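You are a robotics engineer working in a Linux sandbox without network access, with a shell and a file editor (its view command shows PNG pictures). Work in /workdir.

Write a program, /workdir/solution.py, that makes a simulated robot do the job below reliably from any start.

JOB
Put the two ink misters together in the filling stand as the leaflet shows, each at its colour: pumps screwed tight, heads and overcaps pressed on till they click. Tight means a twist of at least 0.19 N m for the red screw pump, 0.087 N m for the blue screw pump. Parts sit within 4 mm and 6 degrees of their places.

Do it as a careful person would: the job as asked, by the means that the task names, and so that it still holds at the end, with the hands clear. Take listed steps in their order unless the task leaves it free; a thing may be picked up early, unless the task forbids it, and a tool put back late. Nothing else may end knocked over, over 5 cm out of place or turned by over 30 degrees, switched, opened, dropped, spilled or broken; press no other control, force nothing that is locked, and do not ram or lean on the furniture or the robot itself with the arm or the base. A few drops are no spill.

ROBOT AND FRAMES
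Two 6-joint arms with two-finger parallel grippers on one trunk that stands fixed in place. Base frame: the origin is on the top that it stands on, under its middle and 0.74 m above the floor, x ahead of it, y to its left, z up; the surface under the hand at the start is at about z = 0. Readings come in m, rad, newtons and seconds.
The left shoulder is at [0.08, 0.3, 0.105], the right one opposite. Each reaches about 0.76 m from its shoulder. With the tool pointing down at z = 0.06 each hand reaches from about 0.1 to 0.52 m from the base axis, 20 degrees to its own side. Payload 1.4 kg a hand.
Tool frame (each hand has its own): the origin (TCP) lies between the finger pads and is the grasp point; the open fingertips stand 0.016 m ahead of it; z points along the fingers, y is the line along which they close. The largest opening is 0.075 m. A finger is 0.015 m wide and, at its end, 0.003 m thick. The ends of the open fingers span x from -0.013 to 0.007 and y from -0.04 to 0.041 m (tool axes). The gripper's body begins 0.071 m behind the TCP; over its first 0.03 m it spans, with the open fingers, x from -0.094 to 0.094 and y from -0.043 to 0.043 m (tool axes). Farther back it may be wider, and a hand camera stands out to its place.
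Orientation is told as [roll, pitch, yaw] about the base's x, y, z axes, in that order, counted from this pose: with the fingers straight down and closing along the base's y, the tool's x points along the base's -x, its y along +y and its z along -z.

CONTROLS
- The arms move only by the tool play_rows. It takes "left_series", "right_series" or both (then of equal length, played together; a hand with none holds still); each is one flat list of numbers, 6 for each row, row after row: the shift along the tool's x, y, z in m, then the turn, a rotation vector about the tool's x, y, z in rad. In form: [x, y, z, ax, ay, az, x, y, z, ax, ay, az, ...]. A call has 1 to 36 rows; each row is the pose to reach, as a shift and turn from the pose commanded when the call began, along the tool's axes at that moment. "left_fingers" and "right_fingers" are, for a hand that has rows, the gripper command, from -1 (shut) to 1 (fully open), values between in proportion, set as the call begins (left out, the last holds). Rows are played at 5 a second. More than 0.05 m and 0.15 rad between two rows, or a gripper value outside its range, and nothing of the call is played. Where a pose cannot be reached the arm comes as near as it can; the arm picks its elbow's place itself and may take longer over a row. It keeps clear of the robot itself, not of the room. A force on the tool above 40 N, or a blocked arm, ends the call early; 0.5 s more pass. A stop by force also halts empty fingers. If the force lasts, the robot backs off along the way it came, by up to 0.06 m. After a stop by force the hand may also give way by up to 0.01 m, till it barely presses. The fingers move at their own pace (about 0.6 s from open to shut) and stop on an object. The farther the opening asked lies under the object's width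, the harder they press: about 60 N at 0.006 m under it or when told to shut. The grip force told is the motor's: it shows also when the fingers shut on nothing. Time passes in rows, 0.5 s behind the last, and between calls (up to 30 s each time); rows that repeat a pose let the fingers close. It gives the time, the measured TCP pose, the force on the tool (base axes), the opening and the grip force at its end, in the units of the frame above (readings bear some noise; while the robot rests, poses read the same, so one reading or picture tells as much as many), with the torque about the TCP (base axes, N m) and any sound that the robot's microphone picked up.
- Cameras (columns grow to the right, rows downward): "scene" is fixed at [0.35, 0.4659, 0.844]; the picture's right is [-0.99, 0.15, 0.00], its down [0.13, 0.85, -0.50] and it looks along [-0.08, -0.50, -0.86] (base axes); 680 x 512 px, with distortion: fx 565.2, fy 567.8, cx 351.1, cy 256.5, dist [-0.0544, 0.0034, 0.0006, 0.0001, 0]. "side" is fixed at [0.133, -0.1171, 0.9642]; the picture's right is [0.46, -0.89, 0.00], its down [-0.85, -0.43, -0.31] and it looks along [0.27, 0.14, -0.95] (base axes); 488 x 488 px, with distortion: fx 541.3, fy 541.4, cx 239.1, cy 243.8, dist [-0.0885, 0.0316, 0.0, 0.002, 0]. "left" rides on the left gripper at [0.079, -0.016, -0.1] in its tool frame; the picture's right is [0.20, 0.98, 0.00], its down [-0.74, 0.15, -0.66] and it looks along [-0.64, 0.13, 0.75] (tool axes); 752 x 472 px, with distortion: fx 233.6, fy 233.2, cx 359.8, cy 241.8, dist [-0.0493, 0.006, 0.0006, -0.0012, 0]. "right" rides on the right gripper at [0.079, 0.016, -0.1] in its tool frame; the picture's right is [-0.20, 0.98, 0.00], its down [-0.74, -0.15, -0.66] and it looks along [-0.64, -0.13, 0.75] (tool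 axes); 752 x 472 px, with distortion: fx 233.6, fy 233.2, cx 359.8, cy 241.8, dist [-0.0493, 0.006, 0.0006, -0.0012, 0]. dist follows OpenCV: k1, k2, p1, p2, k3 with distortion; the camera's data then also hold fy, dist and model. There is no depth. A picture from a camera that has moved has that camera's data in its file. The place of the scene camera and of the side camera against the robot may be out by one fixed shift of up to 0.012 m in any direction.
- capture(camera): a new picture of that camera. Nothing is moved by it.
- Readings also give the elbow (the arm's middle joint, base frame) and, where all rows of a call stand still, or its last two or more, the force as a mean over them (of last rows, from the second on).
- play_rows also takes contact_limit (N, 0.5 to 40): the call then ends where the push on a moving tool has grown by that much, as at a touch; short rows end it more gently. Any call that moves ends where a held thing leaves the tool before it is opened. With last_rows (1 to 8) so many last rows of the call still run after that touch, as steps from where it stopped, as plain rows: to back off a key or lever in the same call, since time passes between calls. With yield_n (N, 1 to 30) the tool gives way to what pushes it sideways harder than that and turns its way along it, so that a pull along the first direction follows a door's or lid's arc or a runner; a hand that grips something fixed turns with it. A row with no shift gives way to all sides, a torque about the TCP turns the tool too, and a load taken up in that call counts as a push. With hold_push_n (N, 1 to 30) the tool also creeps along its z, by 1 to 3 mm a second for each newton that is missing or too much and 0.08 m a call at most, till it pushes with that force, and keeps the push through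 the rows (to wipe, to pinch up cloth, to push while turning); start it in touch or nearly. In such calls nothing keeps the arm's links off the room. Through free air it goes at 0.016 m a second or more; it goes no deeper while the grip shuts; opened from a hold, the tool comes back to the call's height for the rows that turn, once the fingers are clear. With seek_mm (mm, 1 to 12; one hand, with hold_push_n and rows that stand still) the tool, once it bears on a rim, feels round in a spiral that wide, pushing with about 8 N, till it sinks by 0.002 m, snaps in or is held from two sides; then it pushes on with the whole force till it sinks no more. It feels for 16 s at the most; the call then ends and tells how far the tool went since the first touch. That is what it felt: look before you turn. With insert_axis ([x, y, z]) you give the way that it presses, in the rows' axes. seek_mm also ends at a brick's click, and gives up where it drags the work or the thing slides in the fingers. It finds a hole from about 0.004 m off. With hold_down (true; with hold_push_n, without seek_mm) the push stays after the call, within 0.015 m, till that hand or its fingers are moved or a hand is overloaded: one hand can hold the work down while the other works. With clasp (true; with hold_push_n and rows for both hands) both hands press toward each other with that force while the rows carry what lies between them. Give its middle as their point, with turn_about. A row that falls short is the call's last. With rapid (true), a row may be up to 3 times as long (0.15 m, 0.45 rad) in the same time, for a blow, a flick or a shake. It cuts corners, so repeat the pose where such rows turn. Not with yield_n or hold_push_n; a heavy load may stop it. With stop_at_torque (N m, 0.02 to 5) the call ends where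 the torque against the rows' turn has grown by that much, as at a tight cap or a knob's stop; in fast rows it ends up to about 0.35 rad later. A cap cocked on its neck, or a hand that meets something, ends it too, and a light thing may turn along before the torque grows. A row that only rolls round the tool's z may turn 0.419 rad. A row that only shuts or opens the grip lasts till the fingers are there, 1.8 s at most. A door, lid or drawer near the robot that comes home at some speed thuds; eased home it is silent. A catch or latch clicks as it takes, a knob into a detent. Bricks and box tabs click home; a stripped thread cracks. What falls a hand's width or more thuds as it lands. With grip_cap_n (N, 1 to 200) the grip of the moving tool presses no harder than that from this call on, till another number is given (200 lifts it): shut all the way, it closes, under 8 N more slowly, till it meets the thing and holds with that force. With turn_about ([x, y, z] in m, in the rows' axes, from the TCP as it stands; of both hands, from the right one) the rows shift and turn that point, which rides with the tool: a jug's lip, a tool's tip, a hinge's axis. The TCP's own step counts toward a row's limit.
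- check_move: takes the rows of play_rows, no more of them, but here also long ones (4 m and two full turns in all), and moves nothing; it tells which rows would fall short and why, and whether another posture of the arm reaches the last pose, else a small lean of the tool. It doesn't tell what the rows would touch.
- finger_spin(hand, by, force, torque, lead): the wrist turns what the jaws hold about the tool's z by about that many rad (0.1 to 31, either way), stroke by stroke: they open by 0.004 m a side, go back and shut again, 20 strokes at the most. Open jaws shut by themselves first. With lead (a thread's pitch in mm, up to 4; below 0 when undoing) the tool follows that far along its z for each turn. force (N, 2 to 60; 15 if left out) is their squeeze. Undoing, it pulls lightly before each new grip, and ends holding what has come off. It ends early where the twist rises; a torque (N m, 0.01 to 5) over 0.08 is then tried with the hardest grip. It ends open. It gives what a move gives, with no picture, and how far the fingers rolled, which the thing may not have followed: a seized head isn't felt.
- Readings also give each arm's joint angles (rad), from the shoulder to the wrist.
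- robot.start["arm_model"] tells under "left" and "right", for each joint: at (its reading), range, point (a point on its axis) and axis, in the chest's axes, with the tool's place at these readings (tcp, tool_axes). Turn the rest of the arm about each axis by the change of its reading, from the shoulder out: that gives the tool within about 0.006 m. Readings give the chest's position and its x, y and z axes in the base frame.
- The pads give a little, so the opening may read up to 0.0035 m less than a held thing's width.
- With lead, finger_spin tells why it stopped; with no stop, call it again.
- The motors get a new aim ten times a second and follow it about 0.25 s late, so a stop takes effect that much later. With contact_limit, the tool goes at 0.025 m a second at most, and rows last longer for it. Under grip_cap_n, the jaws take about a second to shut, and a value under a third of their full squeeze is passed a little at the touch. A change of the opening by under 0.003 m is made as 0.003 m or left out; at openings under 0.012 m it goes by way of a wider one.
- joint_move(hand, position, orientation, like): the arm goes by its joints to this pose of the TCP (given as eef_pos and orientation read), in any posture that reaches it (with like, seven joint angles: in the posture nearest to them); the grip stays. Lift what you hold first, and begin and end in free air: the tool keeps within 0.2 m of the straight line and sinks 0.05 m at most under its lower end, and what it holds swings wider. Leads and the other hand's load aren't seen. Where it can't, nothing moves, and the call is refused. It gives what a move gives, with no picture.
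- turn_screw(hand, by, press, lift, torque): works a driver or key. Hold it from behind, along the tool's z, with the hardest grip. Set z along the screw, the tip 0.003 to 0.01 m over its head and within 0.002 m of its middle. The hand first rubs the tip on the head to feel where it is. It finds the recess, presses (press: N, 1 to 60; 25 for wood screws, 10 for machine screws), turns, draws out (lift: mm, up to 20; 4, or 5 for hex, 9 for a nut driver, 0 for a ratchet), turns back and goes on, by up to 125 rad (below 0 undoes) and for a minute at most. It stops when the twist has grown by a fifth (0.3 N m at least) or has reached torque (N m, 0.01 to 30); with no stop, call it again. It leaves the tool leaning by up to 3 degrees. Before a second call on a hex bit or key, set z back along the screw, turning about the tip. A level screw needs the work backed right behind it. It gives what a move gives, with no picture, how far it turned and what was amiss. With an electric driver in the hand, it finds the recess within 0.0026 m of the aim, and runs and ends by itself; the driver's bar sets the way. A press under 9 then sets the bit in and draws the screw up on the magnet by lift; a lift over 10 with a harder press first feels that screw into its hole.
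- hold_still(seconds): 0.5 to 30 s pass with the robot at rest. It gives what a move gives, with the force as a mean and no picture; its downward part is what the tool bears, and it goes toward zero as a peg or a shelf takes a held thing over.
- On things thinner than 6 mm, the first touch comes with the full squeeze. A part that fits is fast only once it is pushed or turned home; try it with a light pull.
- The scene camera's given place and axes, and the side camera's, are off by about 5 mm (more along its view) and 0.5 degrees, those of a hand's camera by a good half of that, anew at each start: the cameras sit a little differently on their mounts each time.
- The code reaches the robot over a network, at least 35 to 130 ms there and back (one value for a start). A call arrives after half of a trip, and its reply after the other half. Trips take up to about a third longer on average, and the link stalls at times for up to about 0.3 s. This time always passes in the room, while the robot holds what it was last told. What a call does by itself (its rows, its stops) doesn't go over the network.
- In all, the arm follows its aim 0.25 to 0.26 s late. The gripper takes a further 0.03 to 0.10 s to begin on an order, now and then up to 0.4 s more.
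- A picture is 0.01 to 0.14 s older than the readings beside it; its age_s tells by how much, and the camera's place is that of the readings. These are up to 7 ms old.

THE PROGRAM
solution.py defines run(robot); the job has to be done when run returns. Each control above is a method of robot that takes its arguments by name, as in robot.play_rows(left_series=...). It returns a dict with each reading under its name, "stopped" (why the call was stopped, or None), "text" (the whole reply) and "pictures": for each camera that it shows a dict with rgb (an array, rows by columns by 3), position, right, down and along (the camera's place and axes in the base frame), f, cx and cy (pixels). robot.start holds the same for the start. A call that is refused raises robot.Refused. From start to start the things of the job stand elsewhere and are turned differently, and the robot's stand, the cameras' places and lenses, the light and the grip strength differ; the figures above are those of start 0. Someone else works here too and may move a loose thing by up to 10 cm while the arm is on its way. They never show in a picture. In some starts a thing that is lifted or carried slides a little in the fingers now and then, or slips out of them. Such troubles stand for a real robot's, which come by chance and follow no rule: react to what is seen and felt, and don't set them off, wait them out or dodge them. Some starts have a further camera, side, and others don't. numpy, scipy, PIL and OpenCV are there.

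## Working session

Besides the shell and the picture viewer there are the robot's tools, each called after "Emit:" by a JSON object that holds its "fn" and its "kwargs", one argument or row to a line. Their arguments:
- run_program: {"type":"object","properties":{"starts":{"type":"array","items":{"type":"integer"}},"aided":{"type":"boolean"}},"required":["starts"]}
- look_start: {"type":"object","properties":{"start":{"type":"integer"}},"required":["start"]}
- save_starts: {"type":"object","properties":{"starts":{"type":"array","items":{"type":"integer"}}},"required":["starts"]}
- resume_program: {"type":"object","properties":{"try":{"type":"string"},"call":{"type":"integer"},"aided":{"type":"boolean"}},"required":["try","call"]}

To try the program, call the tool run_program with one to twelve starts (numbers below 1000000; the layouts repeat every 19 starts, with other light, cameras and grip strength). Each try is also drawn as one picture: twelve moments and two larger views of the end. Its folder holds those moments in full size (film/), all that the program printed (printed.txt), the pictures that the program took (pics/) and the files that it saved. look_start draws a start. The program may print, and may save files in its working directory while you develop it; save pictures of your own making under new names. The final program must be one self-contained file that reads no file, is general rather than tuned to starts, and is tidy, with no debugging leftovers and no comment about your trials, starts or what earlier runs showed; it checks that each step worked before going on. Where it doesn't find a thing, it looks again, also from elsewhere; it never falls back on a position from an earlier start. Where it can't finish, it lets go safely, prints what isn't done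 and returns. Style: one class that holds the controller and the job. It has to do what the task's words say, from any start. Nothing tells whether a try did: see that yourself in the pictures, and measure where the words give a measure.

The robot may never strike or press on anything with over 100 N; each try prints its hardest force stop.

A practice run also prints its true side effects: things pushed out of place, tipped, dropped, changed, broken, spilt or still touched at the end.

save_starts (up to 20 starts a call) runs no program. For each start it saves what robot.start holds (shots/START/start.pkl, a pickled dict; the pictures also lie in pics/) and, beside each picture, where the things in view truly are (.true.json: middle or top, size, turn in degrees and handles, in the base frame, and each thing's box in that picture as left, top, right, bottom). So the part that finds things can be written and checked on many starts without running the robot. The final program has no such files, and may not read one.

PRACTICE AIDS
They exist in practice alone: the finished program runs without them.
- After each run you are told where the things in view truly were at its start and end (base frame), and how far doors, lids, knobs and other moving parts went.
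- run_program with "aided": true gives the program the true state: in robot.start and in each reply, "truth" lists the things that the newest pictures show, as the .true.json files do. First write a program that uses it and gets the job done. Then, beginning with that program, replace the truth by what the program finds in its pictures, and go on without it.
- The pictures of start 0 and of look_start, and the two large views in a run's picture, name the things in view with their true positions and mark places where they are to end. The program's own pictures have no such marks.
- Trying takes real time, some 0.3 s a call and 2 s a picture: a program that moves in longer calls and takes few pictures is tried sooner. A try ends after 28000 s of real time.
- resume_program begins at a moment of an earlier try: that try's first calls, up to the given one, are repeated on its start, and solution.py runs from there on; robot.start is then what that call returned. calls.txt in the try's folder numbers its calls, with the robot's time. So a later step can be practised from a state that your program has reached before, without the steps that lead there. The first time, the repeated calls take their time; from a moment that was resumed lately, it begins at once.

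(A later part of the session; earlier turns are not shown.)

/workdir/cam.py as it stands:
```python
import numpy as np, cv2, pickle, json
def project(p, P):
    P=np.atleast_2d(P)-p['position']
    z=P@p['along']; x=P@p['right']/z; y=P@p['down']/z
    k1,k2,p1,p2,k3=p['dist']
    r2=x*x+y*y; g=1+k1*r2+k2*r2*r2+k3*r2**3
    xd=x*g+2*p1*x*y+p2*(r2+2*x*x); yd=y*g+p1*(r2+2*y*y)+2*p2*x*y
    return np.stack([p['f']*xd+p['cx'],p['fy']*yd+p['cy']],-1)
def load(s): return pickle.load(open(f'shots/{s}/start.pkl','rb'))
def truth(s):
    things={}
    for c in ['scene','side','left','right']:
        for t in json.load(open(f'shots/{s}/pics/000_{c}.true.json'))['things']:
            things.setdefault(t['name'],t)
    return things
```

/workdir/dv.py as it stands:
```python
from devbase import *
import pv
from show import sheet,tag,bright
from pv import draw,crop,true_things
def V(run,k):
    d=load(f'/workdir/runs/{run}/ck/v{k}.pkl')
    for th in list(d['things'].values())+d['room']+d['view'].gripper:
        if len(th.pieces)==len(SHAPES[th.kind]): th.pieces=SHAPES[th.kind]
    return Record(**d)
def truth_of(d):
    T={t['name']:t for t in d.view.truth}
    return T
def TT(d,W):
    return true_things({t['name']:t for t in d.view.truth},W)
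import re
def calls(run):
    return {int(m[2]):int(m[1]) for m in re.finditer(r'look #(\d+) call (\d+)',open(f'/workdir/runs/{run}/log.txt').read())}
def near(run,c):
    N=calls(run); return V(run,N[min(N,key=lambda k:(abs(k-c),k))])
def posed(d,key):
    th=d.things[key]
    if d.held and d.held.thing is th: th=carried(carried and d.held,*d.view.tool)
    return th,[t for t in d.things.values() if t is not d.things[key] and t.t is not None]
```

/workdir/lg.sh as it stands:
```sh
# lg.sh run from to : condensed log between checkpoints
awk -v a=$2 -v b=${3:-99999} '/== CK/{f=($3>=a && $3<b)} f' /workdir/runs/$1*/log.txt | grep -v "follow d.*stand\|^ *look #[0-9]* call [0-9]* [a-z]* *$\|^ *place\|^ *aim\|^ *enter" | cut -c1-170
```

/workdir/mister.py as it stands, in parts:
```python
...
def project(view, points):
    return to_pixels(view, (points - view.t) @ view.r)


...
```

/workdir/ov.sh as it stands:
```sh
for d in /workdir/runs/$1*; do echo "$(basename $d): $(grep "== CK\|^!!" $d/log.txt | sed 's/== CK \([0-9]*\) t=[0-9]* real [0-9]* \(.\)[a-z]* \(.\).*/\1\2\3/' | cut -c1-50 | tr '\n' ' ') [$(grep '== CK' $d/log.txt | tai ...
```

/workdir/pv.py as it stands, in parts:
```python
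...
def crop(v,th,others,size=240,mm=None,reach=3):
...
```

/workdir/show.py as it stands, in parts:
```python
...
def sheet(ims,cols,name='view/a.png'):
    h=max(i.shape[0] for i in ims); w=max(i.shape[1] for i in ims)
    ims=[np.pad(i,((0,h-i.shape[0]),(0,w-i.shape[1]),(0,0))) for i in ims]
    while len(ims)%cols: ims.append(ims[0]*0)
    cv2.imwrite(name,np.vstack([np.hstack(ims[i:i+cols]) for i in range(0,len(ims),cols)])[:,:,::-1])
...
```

```bash
cd /workdir && cat a4.py; grep -n "left the tool" runs/03[1-4]*/log.txt | cut -c1-150; sh lg.sh 034_start4 380 | cut -c1-150 | head -60
```

```text
from dv import *
import glob
for run in sys.argv[1:]:
  for p in sorted(glob.glob(f'runs/{run}/ck/s*.pkl'),key=lambda p:int(p.split('/s')[-1][:-4]))[0:9:8]:
    s=load(p); T={}
    for v in s['views']:
        for t in v.truth or []: T.setdefault(t['name'],t)
    W=(s['things']['stand',None].t-T['filling stand']['centre'])*[1,1,0]; tt=true_things(T,W); out=[]
    for key,th in s['things'].items():
        if th.kind in('head','cap') and key in tt:
            if th.r[:,2]@tt[key].r[:,2]<0: th.t,th.r=th.t+th.r[:,2]*PARTS[th.kind].length,th.r@DOWN
            others=[t for t in s['things'].values() if t is not th]+s['room']
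            out.append('%s%s %s %.2f'%(key[1][0],key[0],'L' if abs(th.r[2,2])<.5 else 'S',hollowness(th,s['views'],others)))
    print(p,out)
runs/034_start4/log.txt:523: [398 play_rows] stopped in row 7 (left hand): the held thing left the tool; the commanded pose is now the measured one ['
runs/034_start4/log.txt:524:!!  the left arm was stopped: stopped in row 7 (left hand): the held thing left the tool; the commanded pose is now the me
runs/034_start7/log.txt:511:  [382 play_rows] stopped in row 9 (right hand): the held thing left the tool; the commanded pose is now the measured one 
runs/034_start7/log.txt:512:!!  the right arm was stopped: stopped in row 9 (right hand): the held thing left the tool; the commanded pose is now the 
runs/034_start7/log.txt:545:   [403 play_rows] stopped in row 13 (left hand): the held thing left the tool; the commanded pose is now the measured one
runs/034_start7/log.txt:546:!!  the left arm was stopped: stopped in row 13 (left hand): the held thing left the tool; the commanded pose is now the m
== CK 383 t=1031 real 841 red head
tell_ends red_head
 look_at [263.2 -67.9  23.4] [   0.   -0. 1000.]
  fly 384 left . p [257.  -46.2 159.2] l17 F [-1.7  2.6 -1.8] Mz 0.05 op 46.5 g0
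 follow d [-0.  0. -0.] sup 0.86 red head [263.2 -67.9   8. ] t0.0 TRUE [263.1 -67.8   8.5] t0 y2
== CK 385 t=1035 real 844 red head
pick red_head
 grip 386 left 0.03 p [257.3 -47.3 159. ] l17 F [-1.4  2.3 -1.2] Mz 0.0 op 30.4 g0
 fly 387 left . p [265.7 -62.6  54.1] l9 F [ 1.1 -2.6 -0.3] Mz 0.03 op 30.4 g0
 follow d [-0.1  0.1 -0. ] sup 0.88 red head [263.1 -67.8   8. ] t0.0 TRUE [263.1 -67.8   8.5] t0 y2
 glide 389 err [ 2.3  1.2 -2.6] p [264.7 -65.1  42.8] l10 F [ 1.3 -2.3  0.4] Mz 0.0 op 30.4 g0
 follow d [-0.1  0.1 -0. ] sup 0.87 red head [263.  -67.7   8. ] t0.0 TRUE [263.1 -67.8   8.5] t0 y2
 glide 392 err [ 1.3 -1.   5.4] p [263.1 -67.   32.9] l11 F [-0.2  0.4  2. ] Mz 0.0 op 30.4 g0
 follow d [-0.1  0.3 -0. ] sup 0.84 red head [262.9 -67.4   8. ] t0.0 TRUE [263.1 -67.8   8.5] t0 y2
 glide 394 err [ 0.7  0.6 -0.4] p [262.2 -65.2  27.4] l10 F [-0.9 -0.2  0.9] Mz 0.05 op 30.4 g0
 follow d [ 0.1  0.4 -0. ] sup 0.81 red head [263.  -67.1   8. ] t0.0 TRUE [263.1 -67.8   8.5] t0 y2
 grip 396 left 0 30 p [263.1 -64.4  24.5] l10 F [-1.1  1.2  1.5] Mz 0.01 op 13.3 g32
 [398 play_rows] stopped in row 7 (left hand): the held thing left the tool; the commanded pose is now the measured one ['stopped in row 7 (left hand)
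!!  the left arm was stopped: stopped in row 7 (left hand): the held thing left the tool; the commanded pose is now the measured one
recover
 release
  grip 399 left 0.03 p [261.5 -62.1  53.6] l9 F [ 0.7 -0.3  0.1] Mz 0.0 op 29.9 g0
== CK 399 t=1065 real 873 red head
look_at [263.7 -64.1  44.4]
 fly 401 left . p [276.7 -13.6 162.3] l33 F [ 1.5 -1.2  1.1] Mz 0.01 op 29.9 g0
 look #106 call 402 left  ['red head']
look_at [278.4 -89.3  15. ]
 fly 403 left . p [223.9 -88.  141. ] l34 F [-0.4  0.6  0.7] Mz -0.05 op 29.9 g0
found red head [278.7 -89.9   8. ] t0.0 TRUE [264.1 -67.8   8.5] t0 y2
tell_ends red_head
 look_at [278.7 -89.9  23.4] [  -0.    0. 1000.]
  fly 405 left . p [270.3 -74.6 159.3] l18 F [-1.3  2.9 -1.6] Mz 0.0 op 29.9 g0
 follow d [ 0.1 -0.   0. ] sup 0.80 red head [278.8 -89.9   8. ] t0.0 TRUE [264.1 -67.8   8.5] t0 y2
 look_at [278.8 -89.9  23.4] [  -0.    0. 1000.]
  fly 407 left . p [269.9 -75.  159.3] l18 F [-1.8  2.7 -1.1] Mz 0.02 op 29.9 g0
 follow d [-0.  -0.2  0. ] sup 0.82 red head [278.8 -90.1   8. ] t0.0 TRUE [264.1 -67.8   8.5] t0 y2
 look_at [278.8 -90.1  23.4] [  -0.    0. 1000.]
  fly 409 left . p [270.3 -75.5 159.5] l18 F [-1.8  2.6 -2. ] Mz 0.02 op 29.9 g0
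 follow d [-0.   0.2 -0. ] sup 0.80 red head [278.8 -89.9   8. ] t0.0 TRUE [264.1 -67.8   8.5] t0 y2
== CK 410 t=1083 real 887 red head
pick red_head
!!  there is no room to grip the red head
recover
== CK 410 t=1083 real 929 blue head
tell_ends blue_head
== CK 410 t=1083 real 929 blue head
pick blue_head
 grip 411 left 0.03 p [270.8 -76.8 159.9] l18 F [-1.2  1.7 -0.8] Mz -0.01 op 29.9 g0
 fly 412 left . p [287.9 250.6  62.9] l10 F [0.5 0.2 0.8] Mz 0.01 op 29.9 g0
 follow d [-0.1  0.1 -0. ] sup 0.85 blue head [288.  247.8   8. ] t0.0 TRUE [288.1 248.2   8.5] t0 y-70
 glide 414 err [ 0.1  0.1 -3.1] p [286.3 249.5  42.3] l10 F [ 0.8 -0.1  1.4] Mz -0.02 op 29.9 g0
 follow d [-0.1  0.4 -0. ] sup 0.82 blue head [287.9 248.2   8. ] t0.0 TRUE [288.1 248.2   8.5] t0 y-70
 glide 417 err [0.1 0.8 1.2] p [286.  249.1  28.9] l10 F [-0.1 -0.2  0.4] Mz -0.04 op 29.9 g0
 follow d [-0.   0.2 -0. ] sup 0.75 blue head [287.8 248.5   8. ] t0.0 TRUE [288.1 248.2   8.5] t0 y-70
 grip 419 left 0 30 p [284.8 248.2  27.1] l10 F [0.7 0.7 3.3] Mz 0.01 op 13.3 g31
 glide 421 err [-1.6  0.9 -0.3] p [283.2 249.2  57.6] l9 F [ 0.2 -0.6 -1.2] Mz -0.01 op 13.3 g31
== CK 421 t=1135 real 961 blue head
put
 fly 422 left . p [285.   57.8 164. ] l10 F [-1.7  2.8 -1.8] Mz -0.01 op 13.5 g31
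   hold SLID [ 0.7 -0.6 -0.3] [ 0.1  0.1 -0. ] sup 0.44 0.47 0.50 0.38 0.17 /28 blue head [287.1  55.5 145.2] t0.7 TRUE [288.1 248.2   8.5] t0 y-70
```

```bash
cd /workdir && cat show.py | head -40; python3 - <<'E'
from dv import *
ims=[]
for c in (384,402,404,406,408):
    d=near('034_start4',c); v=d.view
    pt=np.array([0.2787,-0.0899,0.021]) if c>390 else np.array([0.2632,-0.0679,0.021])
    u=project(v,pt).astype(int); im=v.rgb[u[1]-20:u[1]+20,u[0]-20:u[0]+20]
    ims.append(cv2.resize(im,None,fx=6,fy=6,interpolation=cv2.INTER_NEAREST))
cv2.imwrite('view/a.png',np.hstack(ims)[...,::-1])
E
sed -n 505,560p runs/034_start7/log.txt | cut -c1-140
```

```text
import sys,pickle,numpy as np,cv2
def sheet(ims,cols,name='view/a.png'):
    h=max(i.shape[0] for i in ims); w=max(i.shape[1] for i in ims)
    ims=[np.pad(i,((0,h-i.shape[0]),(0,w-i.shape[1]),(0,0))) for i in ims]
    while len(ims)%cols: ims.append(ims[0]*0)
    cv2.imwrite(name,np.vstack([np.hstack(ims[i:i+cols]) for i in range(0,len(ims),cols)])[:,:,::-1])
def state(run): return pickle.load(open(f'/workdir/runs/{run}/state.pkl','rb'))
def tag(im,t):
    im=im.copy(); cv2.putText(im,str(t),(5,22),0,.7,(255,255,0),2); return im
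def bright(im): return (255*(im/255.)**0.7).astype(np.uint8)
from mister import project,sample,unit,UP
def plane(v,o,ex,ey,xr,yr,px=8,step=5):
    xs=np.arange(xr[0],xr[1],1/px); ys=np.arange(yr[1],yr[0],-1/px)
    P=np.asarray(o)+(xs[None,:,None]*np.asarray(ex)+ys[:,None,None]*np.asarray(ey))/1000
    uv=project(v,P).astype(np.float32); im=bright(cv2.remap(v.rgb,uv,None,cv2.INTER_CUBIC)); ov=im.copy()
    for x in range(int(np.ceil(xr[0]/step))*step,xr[1],step):
        c=int(round((x-xr[0])*px)); cv2.line(ov,(c,0),(c,len(ys)),(255,255,0) if x%(2*step)==0 else (0,255,255),1)
    for y in range(int(np.ceil(yr[0]/step))*step,yr[1],step):
        c=int(round((yr[1]-y)*px)); cv2.line(ov,(0,c),(len(xs),c),(255,255,0) if y%(2*step)==0 else (0,255,255),1)
    im=cv2.addWeighted(im,.75,ov,.25,0)
    for x in range(int(np.ceil(xr[0]/step/2))*step*2,xr[1],step*2): cv2.putText(im,str(x),(int((x-xr[0])*px),12),0,.4,(0,0,0),1)
    for y in range(int(np.ceil(yr[0]/step/2))*step*2,yr[1],step*2): cv2.putText(im,str(y),(0,int((yr[1]-y)*px)),0,.4,(0,0,0),1)
    return im
def elev(v,o,xr,yr,px=8):
    return plane(v,o,unit(np.cross(np.asarray(o)-v.t,UP)),UP,xr,yr,px)
 follow d [-0.2 -0.4 -0. ] sup 0.72 red cap [295.  181.5  21. ] t90.0 TRUE [295.3 182.6  21. ] t90 y-167
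 grip 379 right 0 12 p [272.3 179.   28.6] l50 F [-0.3 -1.1  0.4] Mz 0.03 op 23.9 g16
 look #99 call 380 right  
 glide 381 err [ 1.2 -2.1 -9.4] p [273.5 176.9  61.8] l50 F [-0.4  0.6 -1.3] Mz 0.0 op 23.9 g16
== CK 381 t=986 real 757 red cap
put
  [382 play_rows] stopped in row 9 (right hand): the held thing left the tool; the commanded pose is now the measured one ['heard: thud', 's
!!  the right arm was stopped: stopped in row 9 (right hand): the held thing left the tool; the commanded pose is now the measured one
recover
 release
  grip 383 right 0.0415 p [299.3 134.8 200.5] l42 F [ 0.5  0.2 -0.2] Mz 0.01 op 41.2 g0
== CK 383 t=991 real 761 red cap
look_at [305.1 137.1 192.4]
 fly 385 right . p [ 256.3 -361.2  168.8] l5 F [0.7 0.9 0.1] Mz -0.04 op 41.2 g0
 fly 386 left . p [294.1 146.1 239.9] l32 F [-0.4 -0.4 -0.7] Mz -0.01 op 30.0 g0
 look #100 call 387 left  ['red cap']
look_at [391.6 252.9  21. ]
 fly 388 left . p [352.4 290.7 141.9] l33 F [ 2.5 -0.4  0. ] Mz 0.02 op 30.0 g0
 look #101 call 389 left  
found red cap [376.7 256.5  21. ] t90.0 TRUE [387.7 238.   20. ] t90 y77
tell_ends red_cap
== CK 389 t=1007 real 772 red cap
pick red_cap
 grip 390 left 0.047 p [353.3 290.9 141.8] l33 F [ 0.3 -1.3 -0.7] Mz 0.02 op 47.1 g0
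 fly 391 left . p [393.9 256.4  83.2] l1 F [ 0.5  0.1 -0.2] Mz 0.0 op 47.1 g0
 look #102 call 392 left  
 follow d [-0.2 -0.2 -0. ] sup 0.91 red cap [406.7 249.3  21. ] t90.0 TRUE [387.7 238.   20. ] t90 y77
 glide 393 err [1.7 0.6 1.3] p [393.9 253.1  59.2] l1 F [-0.2  0.9  2. ] Mz -0.06 op 47.1 g0
 place 4 calls err [ 1.   0.5 -1.1]
 look #103 call 397 left  
 follow d [-0.  -0.1 -0. ] sup 0.91 red cap [406.7 249.2  21. ] t90.0 TRUE [387.7 238.   20. ] t90 y77
 glide 398 err [-1.9  0.1 -0.4] p [390.1 252.4  29.2] l0 F [-0.1 -0.6  0.7] Mz -0.02 op 47.1 g0
 look #104 call 399 left  
 follow d [ 0.   0.1 -0. ] sup 0.91 red cap [406.7 249.3  21. ] t90.0 TRUE [387.7 238.   20. ] t90 y77
 grip 400 left 0 12 p [389.7 251.3  28.2] l0 F [1.  1.2 1.5] Mz -0.04 op 30.8 g9
 look #105 call 401 left  
 glide 402 err [-0.1  0.5  1.8] p [389.7 251.8  75.8] l0 F [-0.8 -0.8 -0.8] Mz -0.04 op 30.8 g10
== CK 402 t=1055 real 810 red cap
put
 set_aside
   [403 play_rows] stopped in row 13 (left hand): the held thing left the tool; the commanded pose is now the measured one ['heard: thud', '
!!  the left arm was stopped: stopped in row 13 (left hand): the held thing left the tool; the commanded pose is now the measured one
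recover
 release
  grip 404 left 0.047 p [344.8 198.  136.3] l1 F [ 0.1 -0.1 -0.5] Mz 0.0 op 47.1 g0
== CK 404 t=1069 real 832 red cap
look_at [344.6 197.2 129.5]
 fly 406 left . p [338.2 205.6 185. ] l33 F [1.6 0.5 1.3] Mz 0.04 op 47.1 g0
 look #106 call 407 left  ['red cap']
look_at [414. 264.  21.]
 fly 408 left . p [385.2 309.7 146.4] l33 F [ 0.6 -0.6  1.1] Mz 0.01 op 47.1 g0
 look #107 call 409 left  
found red cap [403.3 275.   21. ] t90.0 TRUE [403.4 252.9  20.7] t89 y46
tell_ends red_cap
== CK 409 t=1076 real 839 red cap
pick red_cap
```

View /workdir/view/a.png

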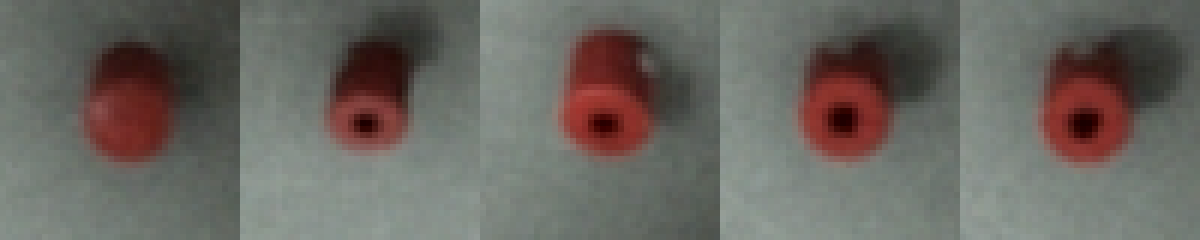

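```bash
cd /workdir && sh ov.sh 034; grep -h "follow d" runs/034_start*/log.txt runs/032*/log.txt | awk '{s=$0; sub(/.*sup /,"",s); split(s,a," "); if (a[1]<0.68) print}' | cut -c1-130 | head -50
```

```text
034_start11: 38rb 54rb 68rb 68bb 84bb 101bb 101rp 114rp 134rp 195bp 207bp 229bp 288rh 290rh 302rh 318rh !!  the red head doesn't click 336rh !!  the red head doesn't click 355rh !!  the red head doesn't click 371rh !!  the red head doesn't click 392rh !!  the red head doesn't click 408rh !!  the red head doesn't click 424rh !!  the red head doesn't click 442rh !!  the red head doesn't click  [831s]
034_start4: 38rb 53rb 67rb 67bb 79bb 92bb 92rp 105rp !!  the red pump doesn't go in 177rp 227rp 287bp 302bp 322bp 383rh 385rh !!  the left arm was stopped: stopped in row 7 (le 399rh 410rh !!  there is no room to grip the red head 410bh 410bh 421bh 436bh 436rh !!  there is no room to grip the red head 436rh !!  there is no room to grip the red head 436rh !!  there is no room to grip the red head 436rh !!  there is no room to grip the red head 436rh !!  there is no room to grip the red head  [1136s]
034_start5: 38rb 51rb 74rb 74bb 88bb 103bb 103rp 118rp 143rp 218bp 230bp 255bp 317rh 317rh 330rh 349rh 349bh 349bh 361bh 378bh 378rc 384rc 401rc 419rc 432bc 432bc !!  things have moved 448bc !!  things have moved 451bc 466bc 491bc  [1020s]
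034_start6: 38rb 55rb 70rb 70bb 87bb 104bb 104rp 118rp !!  the red pump doesn't go in 186rp 208rp 282bp 297bp 319bp 392rh 394rh 406rh 425rh 425bh 425bh 439bh 462bh 462rc 464rc 475rc 498rc 514bc 522bc 535bc 546bc 557bc 576bc  [1258s]
034_start7: 38rb 58rb 78rb 78bb 91bb 105bb 105rp 118rp 138rp 202bp 215bp 237bp 299rh 299rh 311rh 335rh 335bh 335bh 351bh 364bh 364rc 366rc 381rc !!  the right arm was stopped: stopped in row 9 (r 383rc 389rc 402rc !!  the left arm was stopped: stopped in row 13 (l 404rc 409rc 423rc 433rc 444rc 461rc 476bc 483bc 498bc !!  the blue cap isn't seen on its place 515bc 531bc 570bc  [1200s]
034_start8: 38rb 52rb 73rb 73bb 88bb 110bb 110rp 125rp 152rp 226bp 240bp 265bp 330rh 333rh 347rh 367rh 367bh 367bh 379bh 395bh 395rc 395rc 407rc 436rc 451bc 451bc 464bc 474bc 489bc 524bc  [1127s]
 follow d [-0.2 -0.1  0. ] sup 0.61 0.62 red pump [ 397.7 -275.3   82. ] t0.0 TRUE [ 397.3 -275.9   82.5] t0 y-85
 follow d [0. 0. 0.] sup 0.60 0.58 red head [ 361.  -139.7    8. ] t0.0 TRUE [ 361.3 -139.9    8.5] t0 y-52
 follow d [-0.9  1.6 -0. ] sup 0.58 0.59 blue cap [406.7 -98.6  21. ] t90.0 TRUE [ 407.7 -101.    21. ] t90 y176
 follow d [0. 0. 0.] sup 0.58 0.57 blue cap [406.7 -98.6  21. ] t90.0 TRUE [ 407.7 -101.    21. ] t90 y176
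 follow d [-1.8  2.  -0. ] sup 0.58 0.59 blue cap [404.9 -96.6  21. ] t90.0 TRUE [ 407.7 -101.    21. ] t90 y176
 follow d [ 2.7 -3.6  0. ] sup 0.59 0.91 blue cap [ 407.5 -100.2   21. ] t90.0 TRUE [ 407.7 -101.    21. ] t90 y176
 follow d [0. 0. 0.] sup 0.45 0.47 blue cap [ 407.5 -100.4   21. ] t90.0 TRUE [ 407.7 -101.    21. ] t90 y176
 follow d [0. 0. 0.] sup 0.49 0.51 blue cap [ 407.5 -100.4   21. ] t90.0 TRUE [ 407.7 -101.    21. ] t90 y176
 follow d [-0.1  0.4 -0. ] sup 0.62 0.62 red pump [ 420.4 -272.7   82. ] t0.0 TRUE [ 420.2 -272.8   82.5] t0 y-90
 follow d [ 0.1  0.1 -0. ] sup 0.56 0.61 blue head [332.9 115.1   8. ] t0.0 TRUE [333.2 115.2   7.5] t0 y17
 follow d [0. 0. 0.] sup 0.00 blue cap [368.9 -59.   21. ] t90.0 TRUE [382.6 -41.4  20. ] t90 y-84
   follow d [-0.2 -2.6 -0. ] sup 0.62 0.64 blue bottle [326.1 -48.4  12. ] t0.1 TRUE [327.2 -45.8  12. ] t0 y166
 follow d [-1.6  0.1 -0. ] sup 0.65 blue bottle [325.1 -47.7  12. ] t0.1 TRUE [326.2 -45.8  12. ] t0 y167
 follow d [0. 0. 0.] sup 0.53 0.54 blue pump [ 420.6 -207.    82. ] t0.0 TRUE [ 420.2 -206.9   82.5] t0 y-90
 follow d [ 0. -0.  0.] sup 0.66 red cap [295.2 182.3  21. ] t90.0 TRUE [295.3 182.6  21. ] t90 y-167
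 follow d [-0.1  0.3  0. ] sup 0.62 0.63 blue cap [490.5 -44.6  21. ] t90.0 TRUE [480.7 -26.1  21. ] t90 y-107
 follow d [0. 0. 0.] sup 0.56 0.57 blue cap [490.5 -44.6  21. ] t90.0 TRUE [480.7 -26.1  21. ] t90 y-107
 follow d [0. 0. 0.] sup 0.53 0.56 blue cap [490.5 -44.6  21. ] t90.0 TRUE [480.7 -26.1  21. ] t90 y-107
 follow d [0. 0. 0.] sup 0.49 0.53 blue cap [277.2  61.5 105.8] t8.9 TRUE [279.2  59.1 105.5] t0 y-170
 follow d [0. 0. 0.] sup 0.51 0.51 blue cap [277.2  61.5 105.8] t8.9 TRUE [279.2  59.1 105.5] t0 y-170
   follow d [ 2.7 -2.3  0. ] sup 0.57 0.60 blue bottle [282.5  56.4  12.1] t0.1 TRUE [279.6  55.5  13.1] t4 y32
 follow d [ 0.1 -0.1  0. ] sup 0.65 0.65 blue bottle [279.7  59.3  12.1] t0.1 TRUE [280.2  59.1  12. ] t0 y32
  follow d [-0.2 -0.2  0. ] sup 0.67 blue bottle [279.5  59.1  12.1] t0.1 TRUE [280.2  59.1  12. ] t0 y32
  follow d [0. 0. 0.] sup 0.64 0.64 blue bottle [279.6  59.1  12.1] t0.1 TRUE [280.2  59.1  12. ] t0 y32
 follow d [-0.   0.1  0. ] sup 0.66 red pump [ 418.7 -252.7   82. ] t0.0 TRUE [ 417.  -252.9   82.5] t0 y-86
 follow d [-0.1  0.4 -0. ] sup 0.63 0.69 blue cap [452.4 -74.1  21. ] t90.0 TRUE [466.9 -91.3  20. ] t90 y86
 follow d [ 0.1 -0.1  0. ] sup 0.66 red bottle [ 469.  -108.2    8. ] t0.0 TRUE [ 469.3 -108.     8. ] t0 y9
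 follow d [-0.2 -0.1 -0. ] sup 0.66 blue pump [ 420.2 -167.    82. ] t0.0 TRUE [ 420.1 -166.7   82.5] t0 y-90
   follow d [0. 0. 0.] sup 0.64 0.64 red bottle [320.1  44.6  12.1] t0.1 TRUE [321.2  44.2  12. ] t0 y74
 follow d [ 0.1 -0.  -0. ] sup 0.67 blue cap [450.1  20.3   8. ] t0.0 TRUE [450.2  20.2   8.5] t0 y-90
   follow d [ 0.2  0.1 -0. ] sup 0.66 blue bottle [284.3  17.1  12. ] t0.0 TRUE [284.2  17.   12. ] t0 y-36
  follow d [-0.2 -0.8  0. ] sup 0.66 blue bottle [283.9  17.5  12.1] t0.2 TRUE [284.2  17.   12. ] t0 y-36
  follow d [0. 0. 0.] sup 0.64 0.64 blue bottle [283.9  17.5  12.1] t0.2 TRUE [284.2  17.   12. ] t0 y-36
 follow d [0. 0. 0.] sup 0.65 0.64 blue bottle [283.9  17.5  12.1] t0.2 TRUE [284.2  17.   12. ] t0 y-36
```

```bash
cd /workdir && grep -n -B12 -A14 "d \[-0.2 -2.6" runs/034_start6/log.txt | cut -c1-150; grep -n -B3 "d \[-0.9  1.6" runs/034_start5/log.txt | cut -c1-150; sed -n 1,60p pv.py
```

```text
741- look #145 call 554 right  
742- follow d [-0.1  0.2  0. ] sup 0.83 blue cap [ 297.7 -162.3   21. ] t90.0 TRUE [ 312.7 -177.8   20. ] t90 y180
743- grip 555 right 0 12 p [ 295.9 -181.9   25.9] l10 F [-0.3 -0.5  0.1] Mz 0.04 op 25.0 g14
744- look #146 call 556 right  
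745- glide 557 err [-0.2  0.1 -0.5] p [ 295.7 -181.8   73.3] l10 F [-0.1 -0.4 -1.1] Mz 0.0 op 25.0 g14
746-== CK 557 t=1505 real 1200 blue cap
747-put
748- fly 558 right . p [327.7 -54.6 175.5] l80 F [ 0.1 -1.4  1.1] Mz -0.05 op 25.0 g14
749- enter 0 0.127 0.0012 0.007 0 0.002
750-  aim right blue_cap 0.127 0.0012 0 [0. 0. 0.]
751-   look #147 call 559 right UNGAUGED 
752-   hold sup 0.68 /50 blue cap [328.5 -49.8 155.9] t0.2 TRUE [329.1 -48.5 157.5] t1 y-84
753:   follow d [-0.2 -2.6 -0. ] sup 0.62 0.64 blue bottle [326.1 -48.4  12. ] t0.1 TRUE [327.2 -45.8  12. ] t0 y166
754-   glide 560 err [1.6 0.5 0. ] p [326.1 -52.8 152.5] l81 F [-0.1 -0.9  1.7] Mz 0.02 op 25.0 g15
755-   place 4 calls err [-0.2 -0.   0.8]
756-   look #148 call 564 right UNGAUGED 
757-   hold sup 0.60 0.66 0.67 0.30 0.27 /46 blue cap [325.8 -48.5 133.9] t1.5 TRUE [325.1 -47.2 134.5] t2 y-84
758-   follow d [0.5 0.8 0. ] sup 0.71 blue bottle [326.5 -47.6  12. ] t0.1 TRUE [327.2 -45.8  12. ] t0 y166
759-  swing 565 right [18.3 -0.1  8.2] 0.0139 p [326.7 -53.3 138.6] l79 F [-1.  -0.5  0.4] Mz -0.02 op 25.0 g14
760-  look #149 call 566 right UNGAUGED 
761- enter 0 0.111 0.0006 0.008 0 0.0017
762-  aim right blue_cap 0.111 0.0006 0 [0. 0. 0.]
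763-   look #150 call 567 right UNGAUGED 
764-   hold sup 0.53 0.52 0.55 0.32 0.32 /42 blue cap [326.7 -48.8 119. ] t1.3 TRUE [327.1 -46.5 119.5] t1 y-84
765-   follow d [0.3 0.3 0. ] sup 0.78 blue bottle [326.8 -47.2  12.1] t0.2 TRUE [327.2 -45.8  12. ] t0 y166
766-   place 3 calls err [-0.4 -0.7 -1.2]
767-   look #151 call 571 right UNGAUGED 
604- follow d [0.1 0.3 0. ] sup 0.70 blue cap [ 407.6 -100.2   21. ] t90.0 TRUE [ 407.7 -101.    21. ] t90 y176
605- glide 440 err [-1.5 -2.5  2.6] p [ 383.8 -101.3   29.9] l40 F [ 0.1 -0.5  1.2] Mz -0.01 op 41.6 g0
606- look #118 call 441 left  
607: follow d [-0.9  1.6 -0. ] sup 0.58 0.59 blue cap [406.7 -98.6  21. ] t90.0 TRUE [ 407.7 -101.    21. ] t90 y176
from show import *
from mister import *
import cam,time
np.set_printoptions(precision=2,suppress=True,linewidth=200)
RUNS={0:'006_start0',11:'006_start11',12:'006_start12',**{k:f'023_start{k}' for k in range(1,9)}}
def tool_in(arm,view):
    e=arm.errors; r=view.r@(turn(e[33:])@view.shot.mount_r).T
    return view.t-r@(view.shot.mount_t+e[30:33]),r
def prep(s,V):
    for i,v in enumerate(V):
        v.number=i; v.smooth=blur(v.rgb,0.7); v.slack=0.5 if v.gauged else 3
        v.gripper=gripper_things(*tool_in(s['arms'][v.camera],v),v.opening)
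    return V
def draw(v,things,k=1,im=None):
    im=cv2.resize(bright(v.rgb),None,fx=k,fy=k,interpolation=cv2.INTER_CUBIC) if im is None else im
    for th in things:
        for pc in th.pieces:
            c=(pc.points@th.r.T+th.t-v.t)@v.r
            if c[:,2].min()<0.01: continue
            ring=cv2.convexHull((c[:,:2]/c[:,2:]).astype(np.float32),returnPoints=False)[:,0]; c=c[np.r_[ring,ring[0]]]
            c=np.vstack([a+(b-a)*np.linspace(0,1,8)[:,None] for a,b in zip(c,c[1:])])
            if np.abs(c[:,:2]/c[:,2:]).max()>4: continue
            cv2.polylines(im,[(((to_pixels(v,c)+.5)*k-.5)*8).astype(np.int32)],False,(255,255,0) if th.kind not in('finger','hand') else (0,255,0),1,cv2.LINE_AA,3)
    return im
def true_things(T,W=(0,0,0)):
    out={}
    for n,t in T.items():
        kind={'stand':'stand','bottle':'bottle','pump':'pump','head':'head','overcap':'cap','rack':'rack'}.get(n.split()[-1])
        if not kind: continue
        c=np.array(t['centre'])+W; r=about(2,np.radians(t['yaw']))@about(1,np.radians(t['tilt']))
        mid={'stand':15,'bottle':43,'pump':-16.5,'head':6.5,'cap':15.5,'rack':37}[kind]/1000
        col=n.split()[0] if kind not in('stand','rack') else None
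        out[(kind,col)]=make_thing(kind,col,c-r[:,2]*mid,r)
    return out
def crop(v,th,others,size=240,mm=None,reach=3):
    P=np.vstack([pc.points for pc in th.pieces if pc.tint])@th.r.T+th.t; uv=project(v,P); c=(uv.min(0)+uv.max(0))/2; half=np.ptp(uv,axis=0).max()/2*1.25+5
    k=size/2/half; A=np.array([[k,0,size/2-k*c[0]],[0,k,size/2-k*c[1]]]); im=bright(cv2.warpAffine(v.rgb,A,(size,size),flags=cv2.INTER_CUBIC))
    e=outline(v,th,others)
    if e:
        px=project(v,e.points@th.r.T+th.t); d=find_edges(e,px,reach)
        for p,n,x in zip(px,e.normals,d):
            a=tuple((p*k+A[:,2]).round().astype(int).tolist()); cv2.circle(im,a,1,(255,255,0) if x==x else (255,0,255),-1)
            if x==x: cv2.circle(im,tuple(((p+n*x)*k+A[:,2]).round().astype(int).tolist()),1,(0,255,0),-1)
    return tag(im,v.number)
def found(k):
    V,K=pickle.load(open(f'/tmp/found{k}.pkl','rb'))
    for th in K+[g for v in V for g in v.gripper]: th.pieces=SHAPES[th.kind]
    return V,K
```

```bash
cd /workdir && python3 - <<'E'
from dv import *
ims=[]
for run,k,key in (('034_start5',117,('cap','blue')),('034_start5',118,('cap','blue')),('034_start5',119,('cap','blue')),('034_start5',120,('cap','blue'))):
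    d=V(run,k); th,o=posed(d,key); ims.append(crop(d.view,th,o+d.room,300))
sheet(ims,4)
E
```

```text
(no output)
```

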